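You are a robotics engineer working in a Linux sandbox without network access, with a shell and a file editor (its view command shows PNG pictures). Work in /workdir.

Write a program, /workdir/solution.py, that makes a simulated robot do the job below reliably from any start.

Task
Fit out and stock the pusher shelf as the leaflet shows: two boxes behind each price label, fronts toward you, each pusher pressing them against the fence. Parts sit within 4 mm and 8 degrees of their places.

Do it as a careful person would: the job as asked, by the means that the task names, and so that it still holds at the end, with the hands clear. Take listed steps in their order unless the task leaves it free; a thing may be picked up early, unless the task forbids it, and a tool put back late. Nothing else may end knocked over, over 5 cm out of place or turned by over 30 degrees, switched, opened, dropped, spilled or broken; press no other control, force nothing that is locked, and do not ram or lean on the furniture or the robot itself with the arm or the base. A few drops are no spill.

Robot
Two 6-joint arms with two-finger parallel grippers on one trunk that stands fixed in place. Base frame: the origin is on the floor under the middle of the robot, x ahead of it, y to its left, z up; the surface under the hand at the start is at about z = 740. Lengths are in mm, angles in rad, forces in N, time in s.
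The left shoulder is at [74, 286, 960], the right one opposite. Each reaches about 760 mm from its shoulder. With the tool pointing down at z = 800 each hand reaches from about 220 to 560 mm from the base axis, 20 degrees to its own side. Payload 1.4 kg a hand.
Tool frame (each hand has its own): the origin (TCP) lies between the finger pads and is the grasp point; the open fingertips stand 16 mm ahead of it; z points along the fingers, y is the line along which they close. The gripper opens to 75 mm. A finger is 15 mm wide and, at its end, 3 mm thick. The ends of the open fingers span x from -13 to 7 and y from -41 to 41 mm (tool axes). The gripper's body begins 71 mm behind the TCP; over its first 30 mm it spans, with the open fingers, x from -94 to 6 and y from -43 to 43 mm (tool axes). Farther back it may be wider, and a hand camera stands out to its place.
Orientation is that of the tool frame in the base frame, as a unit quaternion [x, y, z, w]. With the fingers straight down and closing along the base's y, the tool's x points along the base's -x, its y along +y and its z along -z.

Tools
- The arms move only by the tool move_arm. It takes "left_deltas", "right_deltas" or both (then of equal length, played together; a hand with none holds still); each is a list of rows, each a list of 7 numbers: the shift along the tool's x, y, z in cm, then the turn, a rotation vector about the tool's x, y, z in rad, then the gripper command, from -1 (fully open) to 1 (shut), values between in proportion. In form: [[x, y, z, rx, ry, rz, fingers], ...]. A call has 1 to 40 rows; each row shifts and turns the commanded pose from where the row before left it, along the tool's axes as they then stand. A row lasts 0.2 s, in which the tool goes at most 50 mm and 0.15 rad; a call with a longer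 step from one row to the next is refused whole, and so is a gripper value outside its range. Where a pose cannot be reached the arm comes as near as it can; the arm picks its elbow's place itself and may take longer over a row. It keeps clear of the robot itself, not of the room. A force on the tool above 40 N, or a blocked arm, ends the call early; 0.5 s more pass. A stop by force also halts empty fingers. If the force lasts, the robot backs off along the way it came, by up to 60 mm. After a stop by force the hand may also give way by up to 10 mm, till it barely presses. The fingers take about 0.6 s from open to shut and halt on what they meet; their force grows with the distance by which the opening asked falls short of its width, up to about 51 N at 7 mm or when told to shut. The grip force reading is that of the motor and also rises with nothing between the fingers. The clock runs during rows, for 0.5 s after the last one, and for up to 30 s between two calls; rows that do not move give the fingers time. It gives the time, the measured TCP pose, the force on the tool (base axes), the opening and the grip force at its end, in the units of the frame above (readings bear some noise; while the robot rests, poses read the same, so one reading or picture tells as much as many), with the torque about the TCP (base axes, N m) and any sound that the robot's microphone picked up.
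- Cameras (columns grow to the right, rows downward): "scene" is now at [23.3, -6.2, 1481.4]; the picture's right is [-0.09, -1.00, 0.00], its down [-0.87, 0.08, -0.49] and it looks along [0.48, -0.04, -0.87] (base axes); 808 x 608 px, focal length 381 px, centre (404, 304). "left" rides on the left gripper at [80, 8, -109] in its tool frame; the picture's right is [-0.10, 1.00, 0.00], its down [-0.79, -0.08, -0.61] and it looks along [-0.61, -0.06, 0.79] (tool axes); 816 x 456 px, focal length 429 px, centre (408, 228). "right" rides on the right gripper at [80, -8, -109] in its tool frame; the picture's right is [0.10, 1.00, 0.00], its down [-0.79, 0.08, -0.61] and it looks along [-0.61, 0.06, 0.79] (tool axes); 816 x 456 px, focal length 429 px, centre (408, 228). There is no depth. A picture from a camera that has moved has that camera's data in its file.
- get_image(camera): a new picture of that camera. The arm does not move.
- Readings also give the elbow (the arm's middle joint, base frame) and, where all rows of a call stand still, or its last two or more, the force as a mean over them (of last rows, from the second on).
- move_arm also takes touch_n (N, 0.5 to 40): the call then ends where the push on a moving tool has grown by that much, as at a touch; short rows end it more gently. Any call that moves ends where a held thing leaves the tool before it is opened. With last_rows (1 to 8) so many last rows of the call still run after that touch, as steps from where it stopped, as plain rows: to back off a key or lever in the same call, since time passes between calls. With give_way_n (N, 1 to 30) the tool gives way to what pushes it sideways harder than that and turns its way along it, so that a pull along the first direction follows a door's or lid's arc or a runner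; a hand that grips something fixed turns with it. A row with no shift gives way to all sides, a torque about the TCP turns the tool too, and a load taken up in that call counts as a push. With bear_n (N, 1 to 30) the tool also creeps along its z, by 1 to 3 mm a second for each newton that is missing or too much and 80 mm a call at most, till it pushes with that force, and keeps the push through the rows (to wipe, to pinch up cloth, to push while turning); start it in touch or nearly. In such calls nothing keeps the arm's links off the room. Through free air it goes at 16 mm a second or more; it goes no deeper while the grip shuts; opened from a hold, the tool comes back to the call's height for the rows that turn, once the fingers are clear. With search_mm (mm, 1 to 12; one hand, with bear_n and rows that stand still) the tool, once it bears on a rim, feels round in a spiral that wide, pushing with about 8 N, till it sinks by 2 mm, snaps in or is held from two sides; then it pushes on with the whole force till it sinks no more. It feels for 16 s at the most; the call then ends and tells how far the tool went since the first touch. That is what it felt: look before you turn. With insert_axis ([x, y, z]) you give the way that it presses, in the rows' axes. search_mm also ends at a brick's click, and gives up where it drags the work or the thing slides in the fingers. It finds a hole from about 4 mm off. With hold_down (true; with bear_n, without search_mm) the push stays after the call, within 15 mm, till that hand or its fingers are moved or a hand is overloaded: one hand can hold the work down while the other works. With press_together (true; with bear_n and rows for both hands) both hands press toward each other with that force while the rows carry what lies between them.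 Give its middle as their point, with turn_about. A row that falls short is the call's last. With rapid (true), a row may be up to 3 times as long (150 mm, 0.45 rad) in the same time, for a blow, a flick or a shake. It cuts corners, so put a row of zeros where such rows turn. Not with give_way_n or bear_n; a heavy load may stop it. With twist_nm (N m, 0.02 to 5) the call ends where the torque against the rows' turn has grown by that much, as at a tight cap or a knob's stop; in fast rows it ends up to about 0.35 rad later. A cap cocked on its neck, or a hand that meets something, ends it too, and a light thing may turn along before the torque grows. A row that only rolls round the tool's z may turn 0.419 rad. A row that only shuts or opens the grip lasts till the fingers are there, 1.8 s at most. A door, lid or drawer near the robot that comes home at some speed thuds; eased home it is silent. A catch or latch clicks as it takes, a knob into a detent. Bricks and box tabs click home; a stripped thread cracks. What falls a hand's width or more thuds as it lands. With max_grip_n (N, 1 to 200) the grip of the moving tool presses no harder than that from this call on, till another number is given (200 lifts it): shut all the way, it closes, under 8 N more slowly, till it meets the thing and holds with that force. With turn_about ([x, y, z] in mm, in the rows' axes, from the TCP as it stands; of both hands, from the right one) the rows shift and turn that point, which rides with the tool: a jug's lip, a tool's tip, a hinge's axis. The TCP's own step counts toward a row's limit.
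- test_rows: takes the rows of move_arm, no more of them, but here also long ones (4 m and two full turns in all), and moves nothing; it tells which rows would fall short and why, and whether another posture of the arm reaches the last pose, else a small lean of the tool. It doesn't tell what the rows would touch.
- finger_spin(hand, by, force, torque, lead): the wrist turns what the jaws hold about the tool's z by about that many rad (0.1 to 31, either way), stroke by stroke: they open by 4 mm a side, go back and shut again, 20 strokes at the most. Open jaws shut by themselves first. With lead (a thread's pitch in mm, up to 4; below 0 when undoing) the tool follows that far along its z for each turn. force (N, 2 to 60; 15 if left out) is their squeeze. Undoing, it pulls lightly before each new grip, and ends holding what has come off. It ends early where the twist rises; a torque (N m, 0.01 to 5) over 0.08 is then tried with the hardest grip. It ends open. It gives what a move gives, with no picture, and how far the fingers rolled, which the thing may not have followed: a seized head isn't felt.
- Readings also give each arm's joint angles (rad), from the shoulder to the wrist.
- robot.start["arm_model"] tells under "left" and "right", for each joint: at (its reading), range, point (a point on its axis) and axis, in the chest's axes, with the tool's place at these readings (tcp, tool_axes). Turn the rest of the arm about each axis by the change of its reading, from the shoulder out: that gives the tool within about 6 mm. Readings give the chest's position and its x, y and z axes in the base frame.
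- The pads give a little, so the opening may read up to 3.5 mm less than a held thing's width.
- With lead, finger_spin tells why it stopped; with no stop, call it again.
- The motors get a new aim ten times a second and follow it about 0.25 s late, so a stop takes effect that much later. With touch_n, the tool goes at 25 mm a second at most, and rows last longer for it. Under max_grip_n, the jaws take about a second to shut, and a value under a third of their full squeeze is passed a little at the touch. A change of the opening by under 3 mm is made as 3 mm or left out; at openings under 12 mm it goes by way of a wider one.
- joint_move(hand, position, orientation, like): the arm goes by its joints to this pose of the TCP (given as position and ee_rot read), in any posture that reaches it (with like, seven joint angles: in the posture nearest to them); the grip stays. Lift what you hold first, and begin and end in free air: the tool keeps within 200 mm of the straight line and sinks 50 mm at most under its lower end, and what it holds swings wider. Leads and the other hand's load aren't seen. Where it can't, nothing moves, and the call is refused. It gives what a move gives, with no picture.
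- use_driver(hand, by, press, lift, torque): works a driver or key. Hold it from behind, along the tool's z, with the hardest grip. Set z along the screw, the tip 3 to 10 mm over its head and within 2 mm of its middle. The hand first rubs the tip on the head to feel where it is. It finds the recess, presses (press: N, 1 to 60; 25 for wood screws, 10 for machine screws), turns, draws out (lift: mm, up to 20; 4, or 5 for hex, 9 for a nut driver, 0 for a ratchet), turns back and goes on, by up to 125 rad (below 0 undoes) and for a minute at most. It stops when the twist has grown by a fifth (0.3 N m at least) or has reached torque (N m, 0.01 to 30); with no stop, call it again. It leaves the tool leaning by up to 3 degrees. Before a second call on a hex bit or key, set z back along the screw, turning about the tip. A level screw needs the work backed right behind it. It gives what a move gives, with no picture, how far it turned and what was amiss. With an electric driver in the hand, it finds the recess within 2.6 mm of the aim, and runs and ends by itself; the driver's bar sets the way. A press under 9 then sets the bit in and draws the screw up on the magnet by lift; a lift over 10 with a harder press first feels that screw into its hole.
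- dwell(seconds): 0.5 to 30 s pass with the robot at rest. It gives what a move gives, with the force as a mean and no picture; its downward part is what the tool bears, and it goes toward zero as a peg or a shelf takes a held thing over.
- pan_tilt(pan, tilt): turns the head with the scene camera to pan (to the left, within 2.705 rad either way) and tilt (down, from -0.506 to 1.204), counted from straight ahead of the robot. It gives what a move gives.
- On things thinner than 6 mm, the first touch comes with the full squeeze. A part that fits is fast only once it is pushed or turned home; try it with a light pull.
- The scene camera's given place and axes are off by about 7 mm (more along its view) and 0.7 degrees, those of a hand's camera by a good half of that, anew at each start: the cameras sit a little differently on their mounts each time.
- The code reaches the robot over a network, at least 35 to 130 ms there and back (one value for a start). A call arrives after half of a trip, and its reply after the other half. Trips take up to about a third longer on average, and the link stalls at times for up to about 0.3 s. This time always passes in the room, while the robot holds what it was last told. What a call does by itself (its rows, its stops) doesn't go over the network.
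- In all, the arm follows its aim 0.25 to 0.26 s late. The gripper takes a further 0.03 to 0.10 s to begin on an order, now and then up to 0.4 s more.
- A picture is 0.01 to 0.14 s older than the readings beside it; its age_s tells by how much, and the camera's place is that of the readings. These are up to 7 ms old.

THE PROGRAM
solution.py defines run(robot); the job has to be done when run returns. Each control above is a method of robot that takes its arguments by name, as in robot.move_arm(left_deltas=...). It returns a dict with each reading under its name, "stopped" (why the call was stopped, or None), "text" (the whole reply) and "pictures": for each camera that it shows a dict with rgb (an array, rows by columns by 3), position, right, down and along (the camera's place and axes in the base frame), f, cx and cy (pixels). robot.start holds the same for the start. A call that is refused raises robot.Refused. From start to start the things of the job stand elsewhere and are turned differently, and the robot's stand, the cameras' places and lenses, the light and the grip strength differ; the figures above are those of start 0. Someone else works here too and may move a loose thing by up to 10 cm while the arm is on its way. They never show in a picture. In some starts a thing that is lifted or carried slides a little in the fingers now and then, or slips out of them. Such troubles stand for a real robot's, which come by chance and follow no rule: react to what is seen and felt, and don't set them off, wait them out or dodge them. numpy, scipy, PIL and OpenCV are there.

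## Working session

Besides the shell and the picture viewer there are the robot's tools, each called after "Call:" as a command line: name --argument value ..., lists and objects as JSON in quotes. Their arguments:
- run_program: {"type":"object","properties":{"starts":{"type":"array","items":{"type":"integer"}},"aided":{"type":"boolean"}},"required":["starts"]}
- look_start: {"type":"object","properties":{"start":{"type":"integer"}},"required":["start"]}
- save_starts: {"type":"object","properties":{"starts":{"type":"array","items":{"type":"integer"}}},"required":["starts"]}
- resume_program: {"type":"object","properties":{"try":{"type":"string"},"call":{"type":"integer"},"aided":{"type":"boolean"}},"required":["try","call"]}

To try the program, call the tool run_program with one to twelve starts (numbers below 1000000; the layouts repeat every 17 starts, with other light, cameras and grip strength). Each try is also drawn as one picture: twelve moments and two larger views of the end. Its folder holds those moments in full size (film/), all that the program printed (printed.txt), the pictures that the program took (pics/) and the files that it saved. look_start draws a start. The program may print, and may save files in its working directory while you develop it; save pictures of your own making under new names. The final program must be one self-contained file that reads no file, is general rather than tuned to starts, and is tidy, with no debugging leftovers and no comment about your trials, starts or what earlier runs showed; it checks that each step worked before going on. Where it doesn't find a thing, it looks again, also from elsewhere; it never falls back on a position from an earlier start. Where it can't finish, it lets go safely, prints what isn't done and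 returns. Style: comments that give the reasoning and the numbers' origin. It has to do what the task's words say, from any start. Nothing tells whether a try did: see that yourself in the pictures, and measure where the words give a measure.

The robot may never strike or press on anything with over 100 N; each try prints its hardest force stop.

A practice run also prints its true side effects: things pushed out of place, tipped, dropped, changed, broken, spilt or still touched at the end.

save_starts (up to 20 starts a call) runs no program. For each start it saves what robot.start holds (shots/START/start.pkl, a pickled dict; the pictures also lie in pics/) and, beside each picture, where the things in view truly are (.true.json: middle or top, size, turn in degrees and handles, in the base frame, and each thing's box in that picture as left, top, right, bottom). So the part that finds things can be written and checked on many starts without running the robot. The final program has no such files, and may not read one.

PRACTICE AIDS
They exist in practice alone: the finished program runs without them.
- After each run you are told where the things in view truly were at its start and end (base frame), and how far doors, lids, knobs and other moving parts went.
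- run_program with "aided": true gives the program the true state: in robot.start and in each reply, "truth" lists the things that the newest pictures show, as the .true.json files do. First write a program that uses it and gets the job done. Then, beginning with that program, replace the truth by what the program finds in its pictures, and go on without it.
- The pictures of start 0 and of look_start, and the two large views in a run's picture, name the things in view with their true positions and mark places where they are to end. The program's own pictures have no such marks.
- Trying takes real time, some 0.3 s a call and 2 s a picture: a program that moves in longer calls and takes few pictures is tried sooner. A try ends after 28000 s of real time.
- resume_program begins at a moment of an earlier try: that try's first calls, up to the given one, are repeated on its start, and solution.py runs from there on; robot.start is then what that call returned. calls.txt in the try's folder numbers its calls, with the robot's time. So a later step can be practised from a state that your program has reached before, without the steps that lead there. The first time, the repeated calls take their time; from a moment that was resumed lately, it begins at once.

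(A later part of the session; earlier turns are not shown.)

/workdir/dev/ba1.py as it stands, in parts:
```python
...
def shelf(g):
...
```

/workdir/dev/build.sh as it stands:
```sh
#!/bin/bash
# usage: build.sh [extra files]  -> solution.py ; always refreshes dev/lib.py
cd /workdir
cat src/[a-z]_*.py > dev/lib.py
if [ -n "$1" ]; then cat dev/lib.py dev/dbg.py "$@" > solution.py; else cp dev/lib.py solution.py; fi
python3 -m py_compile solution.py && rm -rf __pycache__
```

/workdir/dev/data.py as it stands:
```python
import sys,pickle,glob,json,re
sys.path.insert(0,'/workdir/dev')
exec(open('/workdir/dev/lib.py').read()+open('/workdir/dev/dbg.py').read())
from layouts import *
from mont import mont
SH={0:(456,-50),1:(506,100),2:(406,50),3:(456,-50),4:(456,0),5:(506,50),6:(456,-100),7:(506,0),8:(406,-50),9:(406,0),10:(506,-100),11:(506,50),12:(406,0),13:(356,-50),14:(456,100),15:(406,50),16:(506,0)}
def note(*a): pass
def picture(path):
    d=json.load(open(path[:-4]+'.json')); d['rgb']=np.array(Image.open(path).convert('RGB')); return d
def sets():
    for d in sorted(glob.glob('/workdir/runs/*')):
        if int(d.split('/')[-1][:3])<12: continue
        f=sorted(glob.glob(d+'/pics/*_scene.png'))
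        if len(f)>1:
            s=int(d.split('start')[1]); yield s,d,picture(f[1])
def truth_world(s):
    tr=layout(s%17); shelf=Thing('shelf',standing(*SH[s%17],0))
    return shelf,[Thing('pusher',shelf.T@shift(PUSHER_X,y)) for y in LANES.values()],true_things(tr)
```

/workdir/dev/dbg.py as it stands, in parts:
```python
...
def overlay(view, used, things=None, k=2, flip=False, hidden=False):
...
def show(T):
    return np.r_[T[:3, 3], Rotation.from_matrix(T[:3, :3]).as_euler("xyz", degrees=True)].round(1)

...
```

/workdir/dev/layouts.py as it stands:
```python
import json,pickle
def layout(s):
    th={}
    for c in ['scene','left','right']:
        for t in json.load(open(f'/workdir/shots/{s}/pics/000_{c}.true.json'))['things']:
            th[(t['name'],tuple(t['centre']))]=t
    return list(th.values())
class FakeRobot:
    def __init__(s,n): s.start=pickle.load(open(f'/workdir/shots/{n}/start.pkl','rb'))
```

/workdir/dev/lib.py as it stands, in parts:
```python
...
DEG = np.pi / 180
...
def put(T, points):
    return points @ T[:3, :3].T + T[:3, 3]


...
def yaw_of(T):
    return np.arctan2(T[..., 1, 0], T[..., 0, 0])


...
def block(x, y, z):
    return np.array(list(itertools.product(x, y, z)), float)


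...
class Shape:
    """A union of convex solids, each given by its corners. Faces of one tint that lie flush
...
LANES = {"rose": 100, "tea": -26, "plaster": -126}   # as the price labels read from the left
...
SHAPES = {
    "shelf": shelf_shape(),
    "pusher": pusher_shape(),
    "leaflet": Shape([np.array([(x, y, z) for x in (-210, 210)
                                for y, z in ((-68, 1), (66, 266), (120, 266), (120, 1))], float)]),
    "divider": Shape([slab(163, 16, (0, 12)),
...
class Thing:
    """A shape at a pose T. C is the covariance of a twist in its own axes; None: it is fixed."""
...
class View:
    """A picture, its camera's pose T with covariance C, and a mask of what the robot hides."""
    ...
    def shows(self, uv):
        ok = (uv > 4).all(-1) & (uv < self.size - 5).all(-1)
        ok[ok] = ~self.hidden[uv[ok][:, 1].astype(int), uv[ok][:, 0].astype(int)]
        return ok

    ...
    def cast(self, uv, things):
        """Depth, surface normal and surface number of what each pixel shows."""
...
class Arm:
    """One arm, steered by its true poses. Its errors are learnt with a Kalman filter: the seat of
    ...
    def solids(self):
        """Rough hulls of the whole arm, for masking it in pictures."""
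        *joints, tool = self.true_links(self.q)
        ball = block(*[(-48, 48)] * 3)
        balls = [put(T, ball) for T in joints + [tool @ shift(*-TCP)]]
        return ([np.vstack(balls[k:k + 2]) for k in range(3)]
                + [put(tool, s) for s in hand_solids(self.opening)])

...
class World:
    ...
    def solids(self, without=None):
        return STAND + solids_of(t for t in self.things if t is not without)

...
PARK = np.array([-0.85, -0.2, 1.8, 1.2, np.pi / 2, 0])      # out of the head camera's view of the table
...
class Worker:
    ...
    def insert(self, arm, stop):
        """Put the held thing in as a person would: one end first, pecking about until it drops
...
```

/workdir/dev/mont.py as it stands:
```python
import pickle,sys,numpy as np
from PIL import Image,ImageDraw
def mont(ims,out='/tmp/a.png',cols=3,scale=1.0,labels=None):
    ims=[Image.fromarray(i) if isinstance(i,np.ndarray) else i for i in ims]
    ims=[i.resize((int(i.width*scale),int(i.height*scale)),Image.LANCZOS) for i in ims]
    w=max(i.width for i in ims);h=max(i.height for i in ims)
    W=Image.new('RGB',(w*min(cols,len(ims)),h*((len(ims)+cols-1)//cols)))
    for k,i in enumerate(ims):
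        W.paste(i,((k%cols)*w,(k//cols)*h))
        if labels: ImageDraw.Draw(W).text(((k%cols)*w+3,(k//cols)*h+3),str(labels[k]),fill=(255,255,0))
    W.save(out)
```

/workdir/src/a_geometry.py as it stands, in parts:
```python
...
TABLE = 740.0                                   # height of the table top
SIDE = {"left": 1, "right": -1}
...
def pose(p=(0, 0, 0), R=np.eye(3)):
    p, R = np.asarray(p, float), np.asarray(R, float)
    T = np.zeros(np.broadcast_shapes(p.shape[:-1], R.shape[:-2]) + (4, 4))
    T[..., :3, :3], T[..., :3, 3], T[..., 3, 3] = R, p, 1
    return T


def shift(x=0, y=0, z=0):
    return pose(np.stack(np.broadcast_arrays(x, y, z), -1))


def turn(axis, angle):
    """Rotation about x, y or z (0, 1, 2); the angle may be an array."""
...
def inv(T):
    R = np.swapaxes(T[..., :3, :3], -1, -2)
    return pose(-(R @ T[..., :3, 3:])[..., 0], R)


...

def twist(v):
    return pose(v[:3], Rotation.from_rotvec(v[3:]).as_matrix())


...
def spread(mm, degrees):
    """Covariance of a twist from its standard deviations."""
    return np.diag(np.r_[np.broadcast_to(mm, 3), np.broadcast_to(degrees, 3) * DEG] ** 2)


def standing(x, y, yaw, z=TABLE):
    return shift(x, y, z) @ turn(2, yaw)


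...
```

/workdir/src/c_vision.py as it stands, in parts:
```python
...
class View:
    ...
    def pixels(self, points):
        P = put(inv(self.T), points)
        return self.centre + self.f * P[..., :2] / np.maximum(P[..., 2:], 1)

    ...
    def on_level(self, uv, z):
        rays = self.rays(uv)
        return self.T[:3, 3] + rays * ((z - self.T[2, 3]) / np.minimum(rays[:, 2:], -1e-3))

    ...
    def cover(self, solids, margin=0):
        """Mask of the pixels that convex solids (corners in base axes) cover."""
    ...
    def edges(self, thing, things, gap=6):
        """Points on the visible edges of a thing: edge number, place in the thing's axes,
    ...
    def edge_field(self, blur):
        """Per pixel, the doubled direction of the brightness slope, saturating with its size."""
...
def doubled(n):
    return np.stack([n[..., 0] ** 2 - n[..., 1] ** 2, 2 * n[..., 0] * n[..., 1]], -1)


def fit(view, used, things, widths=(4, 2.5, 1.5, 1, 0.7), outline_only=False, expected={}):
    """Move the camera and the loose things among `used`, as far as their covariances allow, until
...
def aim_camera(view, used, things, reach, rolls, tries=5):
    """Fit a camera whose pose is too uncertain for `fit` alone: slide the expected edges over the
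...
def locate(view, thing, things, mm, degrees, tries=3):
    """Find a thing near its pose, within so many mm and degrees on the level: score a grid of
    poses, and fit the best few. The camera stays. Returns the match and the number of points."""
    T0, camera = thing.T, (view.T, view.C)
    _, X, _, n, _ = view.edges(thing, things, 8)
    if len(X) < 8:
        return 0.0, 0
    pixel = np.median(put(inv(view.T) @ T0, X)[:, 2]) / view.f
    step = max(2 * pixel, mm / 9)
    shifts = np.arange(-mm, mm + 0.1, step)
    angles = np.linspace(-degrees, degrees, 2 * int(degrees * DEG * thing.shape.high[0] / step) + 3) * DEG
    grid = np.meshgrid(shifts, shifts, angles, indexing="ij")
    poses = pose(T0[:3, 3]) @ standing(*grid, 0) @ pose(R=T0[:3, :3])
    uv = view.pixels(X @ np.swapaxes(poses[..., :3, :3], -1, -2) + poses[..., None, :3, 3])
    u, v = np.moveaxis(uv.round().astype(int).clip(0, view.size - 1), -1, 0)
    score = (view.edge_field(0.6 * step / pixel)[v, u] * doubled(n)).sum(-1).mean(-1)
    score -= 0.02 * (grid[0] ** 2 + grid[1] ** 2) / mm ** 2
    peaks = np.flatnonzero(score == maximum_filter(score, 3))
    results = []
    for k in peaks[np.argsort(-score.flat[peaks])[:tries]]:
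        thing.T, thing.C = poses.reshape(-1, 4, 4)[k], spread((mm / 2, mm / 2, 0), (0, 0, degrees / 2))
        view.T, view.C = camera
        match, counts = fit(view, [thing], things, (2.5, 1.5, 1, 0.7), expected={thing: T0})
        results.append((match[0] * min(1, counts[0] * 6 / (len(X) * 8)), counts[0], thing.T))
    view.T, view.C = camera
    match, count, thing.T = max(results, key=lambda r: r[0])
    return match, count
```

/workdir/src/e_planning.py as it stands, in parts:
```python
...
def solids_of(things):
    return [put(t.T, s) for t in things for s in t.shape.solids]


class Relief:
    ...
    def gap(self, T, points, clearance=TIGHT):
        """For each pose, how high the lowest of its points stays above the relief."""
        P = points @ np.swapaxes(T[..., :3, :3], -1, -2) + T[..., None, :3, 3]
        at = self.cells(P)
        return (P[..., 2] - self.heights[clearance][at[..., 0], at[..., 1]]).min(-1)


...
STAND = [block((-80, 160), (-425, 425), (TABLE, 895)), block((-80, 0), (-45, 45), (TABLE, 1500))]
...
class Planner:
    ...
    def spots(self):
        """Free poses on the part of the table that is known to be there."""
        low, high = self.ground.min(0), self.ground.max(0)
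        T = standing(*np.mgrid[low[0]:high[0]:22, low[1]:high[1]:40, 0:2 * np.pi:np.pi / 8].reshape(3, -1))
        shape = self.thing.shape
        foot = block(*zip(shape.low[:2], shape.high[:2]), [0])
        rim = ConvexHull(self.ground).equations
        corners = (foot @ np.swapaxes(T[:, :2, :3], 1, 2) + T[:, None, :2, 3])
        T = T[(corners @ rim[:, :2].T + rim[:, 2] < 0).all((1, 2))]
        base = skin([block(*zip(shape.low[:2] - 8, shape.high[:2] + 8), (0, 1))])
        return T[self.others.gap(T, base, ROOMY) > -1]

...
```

```bash
cd /workdir; cat > src/f_finding.py <<'E'


# ------------------------------------------------------------------ finding things

KIT = {"strip": 1, "rose": 2, "tea": 2, "plaster": 2, "fence": 1, "divider": 4}    # plainest first

# Logarithms of red and of blue over green, measured against the table's colour.
TINTS = {"divider": (0, 0), "shelf": (-0.055, 0.08), "fence": (-0.07, 0.02), "pusher": (0.66, -0.9),
         "rose": (0.19, 0.1), "tea": (-0.155, -0.21), "plaster": (-0.13, 0.17), "strip": (-0.7, -0.88)}


def tint(rgb):
    log = np.log(np.maximum(rgb, 3))
    return log[..., [0, 2]] - log[..., 1:2]


@functools.cache
def edge_samples(kind):
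    """Points on a shape's edges, with the edge's direction, the normals of the two faces that
    meet there, and weights that let short edges count nearly as much as long ones."""
    shape, rows = SHAPES[kind], []
    for solid in shape.solids:
        part = Shape([solid])
        for a, b in part.corners[part.edges]:
            faces = part.planes[np.abs(part.planes @ np.c_[np.r_[a, 1], np.r_[b, 1]]).max(1) < 1e-3, :3]
            count = int(np.sqrt(np.linalg.norm(b - a)) / 1.6)
            rows += [(a + (b - a) * (k + 0.5) / count, b - a, *faces[:2]) for k in range(count)]
    return tuple(np.array(column, np.float32) for column in zip(*rows))


class Overview(View):
    """A picture of the head camera, with the colours told apart."""

    def __init__(self, picture, arms):
        super().__init__(picture)
        self.hidden = self.cover(STAND[:1] + [s for arm in arms for s in arm.solids()], 3)
        self.grid = np.indices(self.size).T.reshape(-1, 2)
        x, y, _ = self.on_level(self.grid, TABLE).T
        ahead = (np.abs(x - 480) < 220) & (np.abs(y) < 500) & ~self.hidden.ravel()     # mostly table
        tints = tint(cv2.GaussianBlur(self.image, (0, 0), 0.8))
        tints -= np.median(tints.reshape(-1, 2)[ahead], 0)
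        nearest = np.argmin([((tints - np.float32(t)) ** 2).sum(-1) for t in TINTS.values()], 0)
        self.tinted = {kind: (nearest == k) & ~self.hidden for k, kind in enumerate(TINTS)}
        self.field = self.edge_field(0.8)

    def lookup(self, image, uv):
        u, v = np.moveaxis((uv + 0.5).astype(int).clip(0, self.size - 1), -1, 0)
        return image[v, u]

    def colour_share(self, kind, poses):
        """How much of a thing's upper part has its colour at each pose."""
        if kind not in TINTS or kind == "divider":
            return np.ones(len(poses))
        high = SHAPES[kind].high
        points = block(np.linspace(-0.9, 0.9, 7), (-0.6, 0.6), [1]) * high
        if kind == "fence":
            points = block(np.linspace(-0.95, 0.95, 14), [0], [0.6]) * high
        return self.lookup(self.tinted[kind], self.pixels(put_all(poses, points))).mean(1)

    def edge_share(self, kind, poses, taken):
        """How well a thing's edges show at each pose, leaving out the pixels already taken."""
        X, along, *faces = edge_samples(kind)
        M = (inv(self.T) @ poses).astype(np.float32)
        P, along = put_all(M, X), along @ np.swapaxes(M[:, :3, :3], 1, 2)
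        eye = inv(M)[:, :3, 3]
        facing = np.maximum(*(eye @ n.T - (n * X).sum(1) for n in faces)) > 0
        flat = P[..., :2] / np.maximum(P[..., 2:], 1)
        uv, tangent = self.centre + self.f * flat, along[..., :2] - flat * along[..., 2:]
        strength = -(self.lookup(self.field, uv) * doubled(tangent)).sum(-1) / ((tangent ** 2).sum(-1) + 1)
        counted = facing & ~self.lookup(taken, uv)
        return (strength * counted).sum(1) / np.maximum(counted.sum(1), 0.7 * facing.sum(1))

    def search(self, kind, known, inside):
        """The best place for one more thing of a kind: (quality, thing). Every edge in the picture
        is tried as the middle of one of its top edges. `inside` tells where it may stand."""
        shape = SHAPES[kind]
        taken = self.hidden | self.cover(solids_of(known), 1)
        at = self.grid[((np.linalg.norm(self.field, axis=2) > 0.3) & ~taken).ravel()]
        fx, fy = self.lookup(self.field, at).T
        angle = np.arctan2(fy, fx) / 2
        a, b = (self.on_level(at + k * np.c_[-np.sin(angle), np.cos(angle)], TABLE + shape.high[2]) for k in (0, 1))
        lines = standing(a[:, 0], a[:, 1], np.arctan2(*(b - a).T[1::-1]) % np.pi - np.pi)[inside(a)]
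        sides = shape.corners[shape.corners[:, 2] == shape.high[2], 1]
        offsets = {-sides.min(), -sides.max()} if np.ptp(sides) > 5 else {0}
        poses = np.vstack([lines @ turn(2, k * 3.5 / shape.high[0]) @ shift(y=offset)
                           for k in range(-3, 4) for offset in offsets])
        colours = self.colour_share(kind, poses)
        poses, colours = poses[colours > 0.4], colours[colours > 0.4]
        scores = colours * np.concatenate([self.edge_share(kind, part, taken)
                                           for part in np.array_split(poses, len(poses) // 3000 + 1)])
        best, camera = (0.0, None), (self.T, self.C)
        for _ in range(min(len(poses), 6)):
            T = poses[scores.argmax()]
            near = np.abs(put_all(inv(T) @ poses, np.outer([-1, 1], [shape.high[0], 0, 0]))
                          - np.outer([-1, 1], [shape.high[0], 0, 0])).max((1, 2)) < 9
            scores[near] = -1
            thing = Thing(kind, T, spread((6, 3, 0), (0, 0, 3)))
            match = fit(self, [thing], known + [thing], (2, 1.2, 0.7))[0][0]
            self.T, self.C = camera
            T = thing.T[None]
            quality = np.sqrt(max(match * self.edge_share(kind, T, taken)[0], 0)) * self.colour_share(kind, T)[0] ** 0.5
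            if quality > best[0]:
                best = quality, thing
        return best
E
python3 - <<'E'
p='/workdir/src/a_geometry.py'
s=open(p).read()
s=s.replace('''def twist(v):''','''def put_all(poses, points):
    return points @ np.swapaxes(poses[..., :3, :3], -1, -2) + poses[..., None, :3, 3]


def twist(v):''')
open(p,'w').write(s)
p='/workdir/src/e_planning.py'
s=open(p).read()
s=s.replace("P = points @ np.swapaxes(T[..., :3, :3], -1, -2) + T[..., None, :3, 3]","P = put_all(T, points)")
s=s.replace("corners = (foot @ np.swapaxes(T[:, :2, :3], 1, 2) + T[:, None, :2, 3])","corners = put_all(T, foot)[..., :2]")
open(p,'w').write(s)
p='/workdir/src/c_vision.py'
s=open(p).read()
s=s.replace("view.pixels(X @ np.swapaxes(poses[..., :3, :3], -1, -2) + poses[..., None, :3, 3])","view.pixels(put_all(poses, X))")
open(p,'w').write(s)
E
cat > /tmp/f1.py <<'E'
exec(open('/workdir/dev/data.py').read())
ims=[]
for s,d,pic in list(sets())[1:]:
    t0=time.time()
    r=FakeRobot(s%17); arms=[Arm(r,n) for n in SIDE]
    for a in arms: a.q=PARK
    v=Overview(pic,arms); shelf,ps,parts=truth_world(s); known=[shelf]+ps
    aim_camera(v,known,known,15,[0]); fit(v,known,known)
    inside=lambda p:(abs(p[:,0]-shelf.T[0,3]-30)<290)&(abs(p[:,1]-shelf.T[1,3])<620)
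    q,lf=v.search('leaflet',known,lambda p:(abs(p[:,0]-shelf.T[0,3]-400)<120)&(abs(p[:,1]-shelf.T[1,3])<200)); known.append(lf)
    out=[f'lf {q:.2f} {show(inv(shelf.T)@lf.T)[[0,1,5]]}']
    for kind,n in KIT.items():
        for k in range(n+1):
            q,t=v.search(kind,known,inside)
            if k==n: out.append(f'({q:.2f})'); break
            u=min([u for u in parts if u.kind==kind],key=lambda u:np.linalg.norm(u.T[:3,3]-t.T[:3,3])); e=show(inv(u.T)@t.T)
            out.append(f'{kind[:2]} {q:.2f} {e[0]:.0f},{e[1]:.0f},{(e[5]+90)%180-90:.0f}'); known.append(t)
    print(s,round(time.time()-t0),' '.join(out),flush=True)
    ims.append(overlay(v,known,k=2)[120:900,100:1500])
pickle.dump(ims,open('/tmp/ims.pkl','wb'))
E
dev/build.sh; OMP_NUM_THREADS=1 python3 /tmp/f1.py
```

```text
17 19 lf 0.45 [337.9 -84.1 -70.9] st 0.70 -0,-0,-0 (0.19) ro 0.58 0,-0,-1 ro 0.57 0,-0,-1 (0.18) te 0.57 0,-1,-1 te 0.45 -1,1,1 (0.26) pl 0.58 0,-0,-0 pl 0.57 1,-0,0 (0.15) fe 0.64 -2,0,-0 (0.08) di 0.67 -1,1,-0 di 0.62 -1,0,-0 di 0.61 0,1,-0 di 0.55 -0,-0,-0 (0.41)
18 19 lf 0.49 [ 336.5 -117.4 -104. ] st 0.78 0,0,0 (0.30) ro 0.55 0,-1,0 ro 0.53 1,-1,-0 (0.20) te 0.56 -0,-1,-0 te 0.51 -0,0,1 (0.33) pl 0.58 0,-0,-0 pl 0.51 1,-1,-2 (0.10) fe 0.57 1,-1,-0 (0.07) di 0.57 0,1,-0 di 0.55 -0,0,0 di 0.52 -0,0,0 di 0.50 -3,1,0 (0.35)
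20 15 lf 0.52 [318.6 -77.5 -89. ] st 0.77 -1,1,-0 (0.26) ro 0.53 0,-0,0 ro 0.51 2,-1,1 (0.19) te 0.61 2,-0,-1 te 0.59 2,-1,0 (0.25) pl 0.59 -2,-0,1 pl 0.53 2,-1,-1 (0.12) fe 0.57 0,-1,0 (0.00) di 0.63 -0,0,-0 di 0.63 -0,1,-0 di 0.39 -160,-57,80 di 0.56 0,0,-0 (0.54)
23 15 lf 0.47 [ 295.1 -127.4 -104.3] st 0.66 1,-0,-0 (0.20) ro 0.55 -0,-0,-1 ro 0.54 0,-1,0 (0.29) te 0.59 -1,-1,0 te 0.52 -2,2,-1 (0.22) pl 0.58 1,-1,0 pl 0.55 1,-1,1 (0.10) fe 0.61 1,-1,0 (0.13) di 0.58 -0,-0,-0 di 0.58 -1,0,0 di 0.57 -1,0,0 di 0.55 -0,-1,0 (0.38)
24 22 lf 0.54 [ 367.6 -132.4  -84.2] st 0.76 0,0,0 (0.32) ro 0.58 0,-0,-0 ro 0.52 -0,-0,-1 (0.22) te 0.53 1,-1,-1 te 0.52 0,-0,0 (0.18) pl 0.55 0,-1,-1 pl 0.55 0,0,1 (0.12) fe 0.58 1,-1,0 (0.05) di 0.58 -1,-0,0 di 0.54 -0,1,-1 di 0.53 -1,0,0 di 0.51 -0,0,-0 (0.39)
27 15 lf 0.52 [380.3  22.  -82.7] st 0.81 0,0,0 (0.35) ro 0.58 1,-1,0 ro 0.56 0,-1,0 (0.27) te 0.56 0,-1,-1 te 0.47 -2,2,-0 (0.22) pl 0.61 2,1,1 pl 0.55 1,-2,2 (0.13) fe 0.57 0,-1,-0 (0.07) di 0.62 -0,0,0 di 0.60 2,0,0 di 0.59 -0,0,-0 di 0.57 0,-0,0 (0.44)
28 16 lf 0.48 [353.3 113.  -84.2] st 0.60 0,-0,-0 (0.30) ro 0.56 1,-1,-1 ro 0.52 1,-2,-1 (0.20) te 0.53 -0,-2,-0 te 0.48 -3,-1,1 (0.22) pl 0.53 -1,-1,-0 pl 0.52 -0,-1,-0 (0.20) fe 0.50 -1,-1,-0 (0.13) di 0.51 0,0,0 di 0.51 -0,0,-0 di 0.50 -1,0,-0 di 0.38 -176,-150,-51 (0.43)
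30 12 lf 0.47 [320.1   4.2 -93.2] st 0.68 0,0,0 (0.20) ro 0.58 0,-1,0 ro 0.55 0,-0,0 (0.21) te 0.60 0,-1,-0 te 0.51 -2,-0,-0 (0.14) pl 0.65 1,-1,-1 pl 0.55 1,-0,-1 (0.15) fe 0.58 1,0,1 (0.10) di 0.62 0,-0,0 di 0.60 0,-1,-0 di 0.55 -0,-0,0 di 0.51 0,-0,-0 (0.35)
31 16 lf 0.52 [ 312.1 -111.5  -79.1] st 0.75 0,0,-0 (0.21) ro 0.61 0,-1,-1 ro 0.55 -0,0,0 (0.26) te 0.60 0,-1,0 te 0.48 -1,2,-0 (0.31) pl 0.62 0,-0,-1 pl 0.60 -0,-0,-1 (0.13) fe 0.60 -0,-0,0 (0.14) di 0.59 -0,1,0 di 0.54 -1,0,0 di 0.42 -185,-115,-61 di 0.54 -1,1,0 (0.39)
33 15 lf 0.50 [374.  -51.5 -82.7] st 0.67 0,-0,0 (0.37) ro 0.54 -0,-1,-1 ro 0.52 0,-0,-0 (0.15) te 0.54 -0,0,-1 te 0.43 -2,1,-0 (0.20) pl 0.58 -0,-1,0 pl 0.51 -0,-0,-1 (0.07) fe 0.59 1,-1,-0 (0.09) di 0.55 -0,0,0 di 0.54 1,0,0 di 0.53 -0,-0,-0 di 0.52 -0,-0,0 (0.39)
```

```bash
cd /workdir; python3 - <<'E'
import sys,pickle
sys.path.insert(0,'/workdir/dev')
from mont import mont
ims=pickle.load(open('/tmp/ims.pkl','rb'))
mont([ims[k][:,400:1300] for k in (0,2,6,8)],cols=2,scale=0.9)
E
```

```text
(no output)
```

View /tmp/a.png

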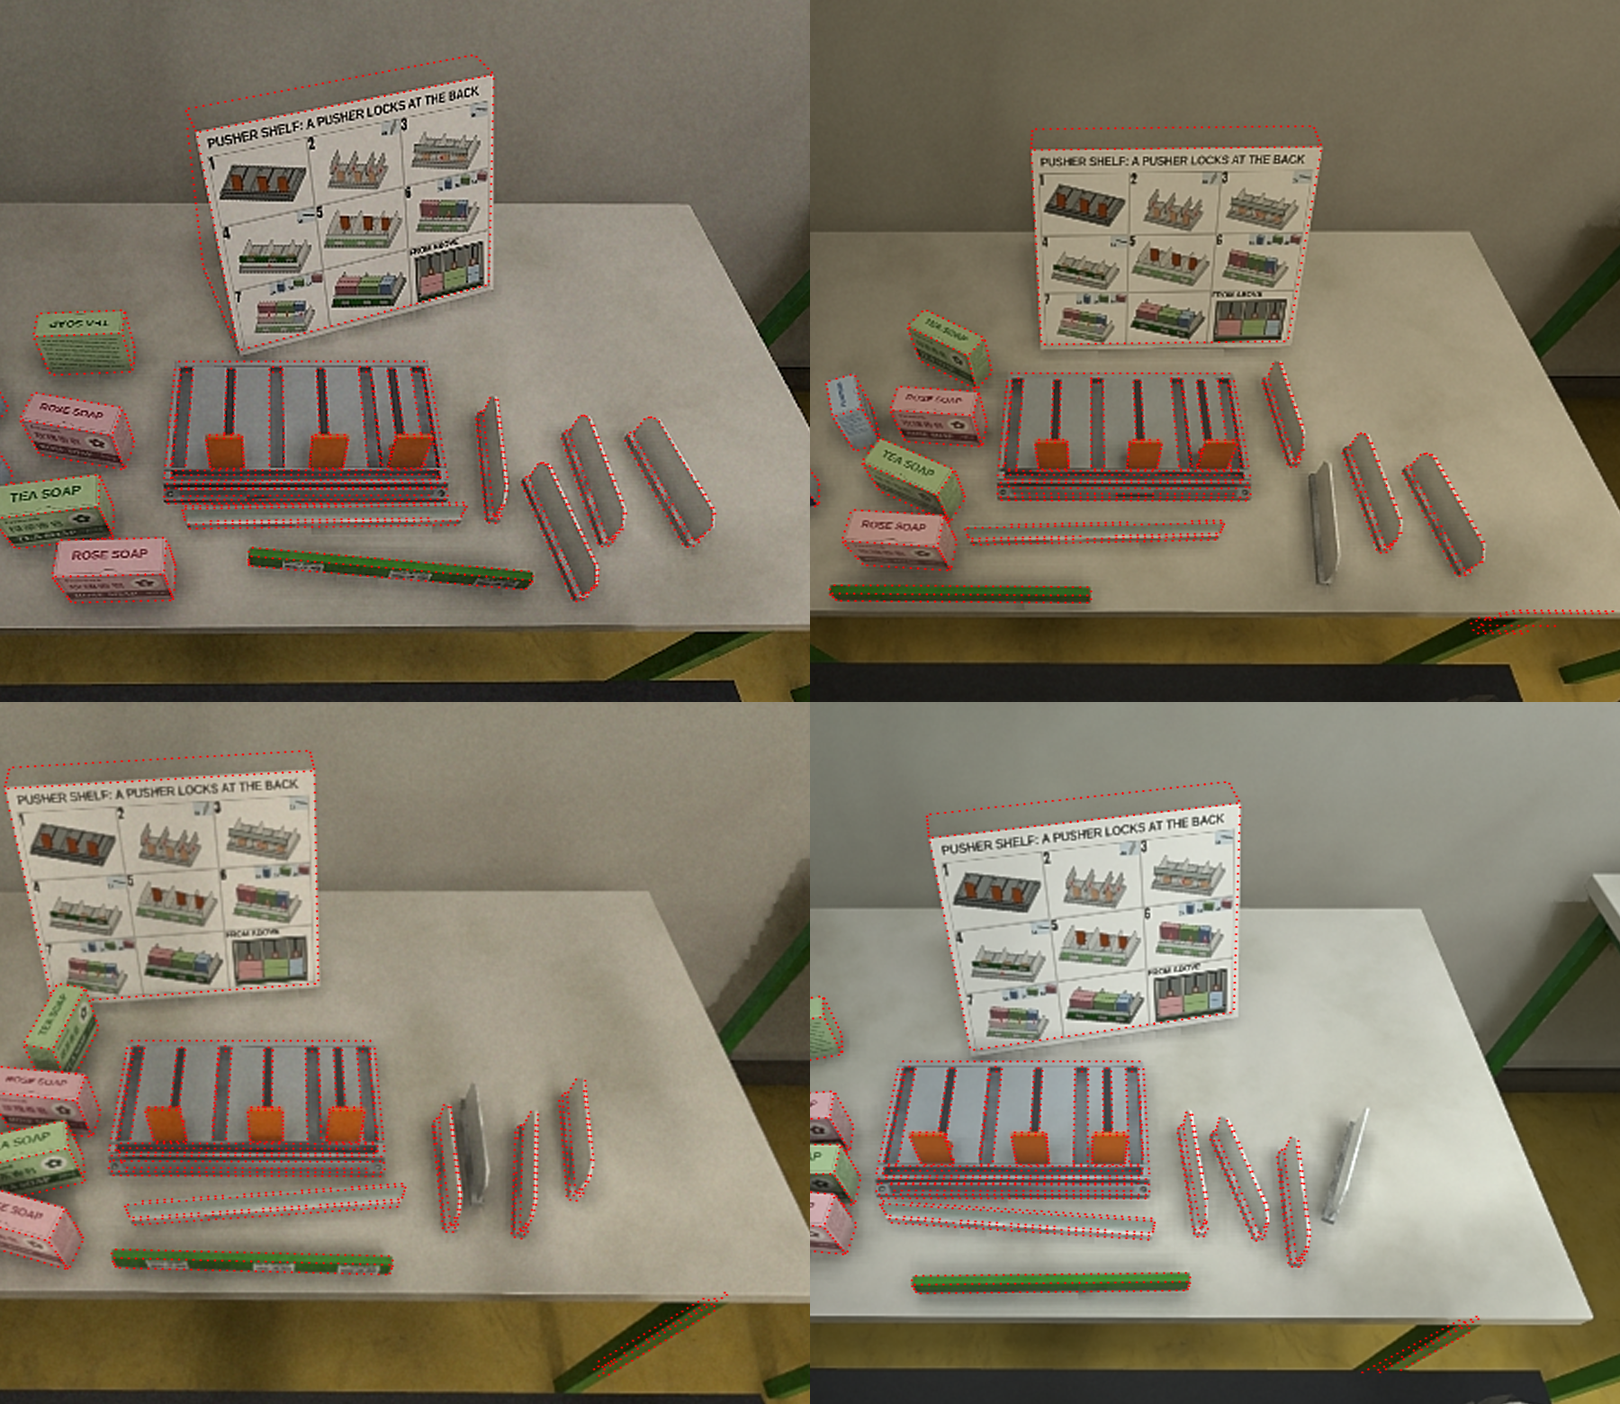

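```bash
cd /workdir; cat > /tmp/f2.py <<'E'
exec(open('/workdir/dev/data.py').read())
from scipy.optimize import minimize
V=[];prof={}
for s,d,pic in list(sets())[1:]:
    r=FakeRobot(s%17); arms=[Arm(r,n) for n in SIDE]
    for a in arms: a.q=PARK
    v=Overview(pic,arms); shelf,ps,parts=truth_world(s); known=[shelf]+ps+parts
    aim_camera(v,known,known,15,[0]); fit(v,known,known)
    q,lf=v.search('leaflet',known,lambda p:(abs(p[:,0]-shelf.T[0,3]-400)<120)&(abs(p[:,1]-shelf.T[1,3])<200)); V.append((v,lf.T,known))
    for t in parts:
        if t.kind in('divider','fence'): continue
        eye=put(inv(t.T),v.T[:3,3]); side=np.sign(eye[1]); h=t.shape.high
        zs=np.linspace(.05,.95,10); X=block(np.linspace(-.85,.85,24),[side],zs)*h; P=put(t.T,X); uv=v.pixels(P)
        dep=v.cast(uv,known)[0]; ok=(abs(dep-put(inv(v.T),P)[:,2])<1).reshape(24,10)
        top=np.percentile(v.colours(v.pixels(put(t.T,block(np.linspace(-.8,.8,12),(-.5,0,.5),[1])*h))),70,axis=0)
        c=np.log(v.colours(uv).reshape(24,10,3).clip(3)/top)
        cosv=abs(eye[1])/np.linalg.norm(eye)
        if ok[:,1].sum()>6:
            g=lambda j,ch:np.median(c[ok[:,j],j,ch]) if ok[:,j].any() else np.nan
            main={'rose':0,'tea':1,'plaster':2,'strip':1}[t.kind]; weak={'rose':1,'tea':2,'plaster':0,'strip':2}[t.kind]
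            prof.setdefault((t.kind,'front' if side<0 else 'back'),[]).append(f"{s} cos{cosv:.2f} "+' '.join(f'{g(j,weak):.2f}' for j in range(10))+' | '+' '.join(f'{g(j,weak)-g(j,main):.2f}' for j in (0,1,2,4,6)))
for k in sorted(prof):
    if k[0]!='strip': print(k); print('\n'.join(sorted(prof[k],key=lambda l:l.split()[1])[:4]))
def mk(p): return Shape([np.array([(x,y+dy,z) for x in(-p[0],p[0]) for y,z in((p[1],1),(66,p[2])) for dy in (0,1)],float)])
def f(p):
    sh=mk(p); tot=0
    for v,T,known in V:
        t=Thing('leaflet',T,spread((8,8,0),(0,0,2)),sh); cam=v.T; v.C=spread(.01,.001); tot+=fit(v,[t],[t],(3,1.5,.8))[0][0]; v.T=cam
    return -tot/len(V)
for p0 in ((210,-80,266),(210,-70,270)):
    r=minimize(f,p0,method='Nelder-Mead',options=dict(maxfev=70,initial_simplex=np.array(p0)+np.vstack([np.zeros(3),np.diag([4,8,8])]))); print(r.x,r.fun)
print([t for t in layout(13) if t['name']=='leaflet'][:1])
E
OMP_NUM_THREADS=1 python3 /tmp/f2.py
```

```text
('plaster', 'back')
27 cos0.45 -1.03 -1.20 -1.00 -0.22 -0.44 -0.48 -0.72 -0.30 -0.36 -0.25 | -0.08 -0.33 -0.23 -0.06 -0.18
31 cos0.65 -1.11 -1.34 -1.09 -0.21 -0.45 -0.48 -0.59 -0.30 -0.25 -0.20 | -0.14 -0.48 -0.32 -0.07 -0.16
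('plaster', 'front')
30 cos0.08 -0.45 -0.40 -0.35 -0.33 -0.31 -0.29 -0.26 -0.24 -0.20 -0.18 | 0.21 0.22 0.22 0.20 0.18
33 cos0.11 -0.51 -0.50 -0.36 -0.23 -0.26 -0.26 -0.27 -0.22 -0.18 -0.17 | 0.25 0.23 0.19 0.18 0.18
18 cos0.15 -0.45 -0.49 -0.26 -0.09 -0.10 -0.17 -0.22 -0.07 -0.05 -0.05 | 0.13 0.05 0.08 0.09 0.06
20 cos0.16 -0.60 -0.57 -0.54 -0.41 -0.34 -0.33 -0.35 -0.30 -0.26 -0.22 | 0.26 0.27 0.23 0.18 0.17
('rose', 'front')
30 cos0.27 -0.71 -0.84 -0.96 -0.92 -0.62 -0.60 -0.64 -0.47 -0.48 -0.39 | 0.08 0.03 -0.01 0.02 -0.01
28 cos0.28 -0.36 -0.43 -0.68 -0.63 -0.29 -0.26 -0.40 -0.24 -0.15 -0.18 | 0.07 -0.00 -0.08 0.01 -0.04
20 cos0.33 -0.64 -0.74 -0.92 -0.86 -0.50 -0.47 -0.60 -0.39 -0.40 -0.40 | 0.10 0.03 -0.05 0.03 -0.06
31 cos0.34 -0.43 -0.63 -0.82 -0.74 -0.35 -0.42 -0.52 -0.33 -0.30 -0.32 | 0.07 -0.02 -0.07 0.00 -0.04
('tea', 'back')
33 cos0.31 -0.56 -0.63 -0.61 -0.60 -0.56 -0.53 -0.49 -0.49 -0.44 -0.36 | 0.11 0.06 0.08 0.04 0.03
23 cos0.46 -0.62 -0.74 -0.67 -0.59 -0.54 -0.52 -0.41 -0.40 -0.41 -0.31 | 0.05 -0.02 -0.01 -0.02 -0.01
17 cos0.62 -0.52 -0.66 -0.51 -0.40 -0.37 -0.41 -0.34 -0.34 -0.41 -0.26 | 0.05 -0.05 -0.02 -0.02 -0.03
27 cos0.63 -0.27 -0.72 -0.62 -0.58 -0.53 -0.43 -0.38 -0.36 -0.46 -0.31 | 0.18 0.01 -0.02 -0.03 -0.03
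('tea', 'front')
30 cos0.26 -0.30 -0.32 -0.56 -0.53 -0.27 -0.19 -0.31 -0.19 -0.14 -0.15 | 0.13 0.11 0.05 0.06 0.04
20 cos0.29 -0.52 -0.65 -0.82 -0.80 -0.57 -0.49 -0.59 -0.43 -0.46 -0.45 | 0.15 0.11 0.08 0.10 0.03
30 cos0.35 -0.35 -0.94 -1.12 -1.26 -1.02 -1.00 -1.00 -0.72 -0.63 -0.61 | 0.23 0.14 0.10 0.07 0.04
20 cos0.42 -0.56 -0.81 -1.05 -1.01 -0.43 -0.51 -0.66 -0.39 -0.41 -0.44 | 0.09 0.02 -0.05 0.07 -0.04
[211.23 -84.36 262.9 ] -0.850042735614473
[211.24 -84.51 262.74] -0.8501111234018301
[{'name': 'leaflet', 'centre': [688.0, -49.0, 873.0], 'size': [420.0, 193.0, 265.0], 'yaw': -93.0, 'tilt': 0, 'foot_top_z': [740.0, 1005.0], 'box': [287, 234, 700, 456]}]
```

```bash
cd /workdir; cat > /tmp/f3.py <<'E'
exec(open('/workdir/dev/data.py').read())
ims=[];lab=[]
for s,d,pic in list(sets())[1:]:
    v=View(pic); shelf,ps,parts=truth_world(s); known=[shelf]+ps+parts
    if s not in(20,27,31,28,18,33): continue
    aim_camera(v,known,known,15,[0]); fit(v,known,known)
    for t in parts:
        if t.kind=='plaster':
            u,w=v.pixels(put(t.T,np.array([0,0,45.]))).astype(int)
            im=cv2.resize(v.rgb[w-32:w+32,u-32:u+32],None,fx=4,fy=4,interpolation=cv2.INTER_CUBIC)
            p=(v.pixels(put(t.T,np.array([[0,0,90.],[0,-40,90]])))-[u-32,w-32]+.5)*4
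            im=(im*1.4).clip(0,255).astype(np.uint8); cv2.line(im,tuple(p[0].astype(int)),tuple(p[1].astype(int)),(255,0,0),1)
            ims.append(im); lab.append(f'{s} {yaw_of(t.T)/DEG:.0f}')
mont(ims,cols=6,labels=lab)
E
OMP_NUM_THREADS=1 python3 /tmp/f3.py
```

```text
(no output)
```

View /tmp/a.png

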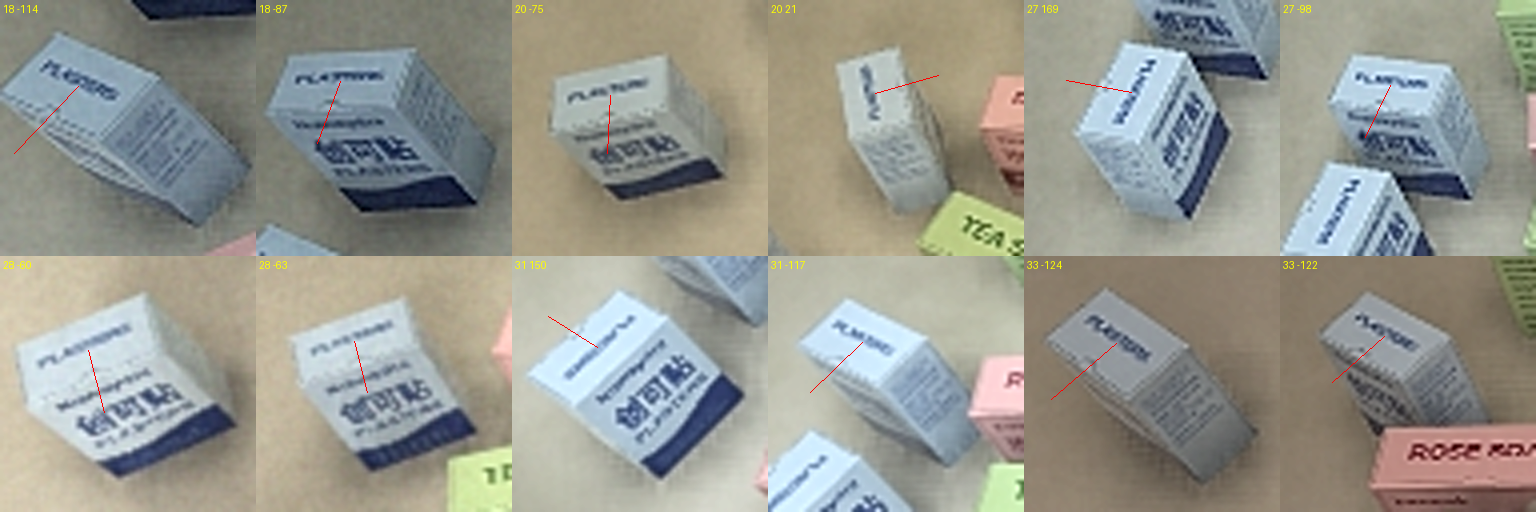

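```bash
cd /workdir; cat > /tmp/f4.py <<'E'
exec(open('/workdir/dev/data.py').read())
L=pickle.load(open('/workdir/runs/004_start13/log.pkl','rb'))
shelf,ps,parts=truth_world(13); known=[shelf]+ps+parts
best={}
for l in L[1:]:
    v=View(l['pic'])
    seen=[t for t in parts if t.kind in LANES and v.shows(v.pixels(put(t.T,np.array([[0,0,82.]]))))[0]]
    if not seen: continue
    v.hidden[300:]=True
    v.C=spread(8,4); m=aim_camera(v,known,known,75,np.arange(-9,10,3)); fit(v,known,known)
    if m<0.35: continue
    for t in seen:
        h=t.shape.high; g=np.mgrid[h[1]+3:-h[1]-3:-.25,-62:62:.25]; P=put(t.T,np.stack([g[1],g[0],0*g[0]+h[2]],-1)); uv=v.pixels(P)
        if v.shows(uv.reshape(-1,2)).mean()>.95:
            best.setdefault(t.kind,[]).append((np.linalg.norm(P.mean((0,1))-v.T[:3,3]),v.colours(uv).clip(0,255).astype(np.uint8)))
ims=[];lab=[]
for k,b in best.items():
    for d,im in sorted(b,key=lambda x:x[0])[:3]: ims.append(im); lab.append(f'{k} {d:.0f}')
mont(ims,cols=3,labels=lab)
E
OMP_NUM_THREADS=1 python3 /tmp/f4.py
```

```text
(no output)
```

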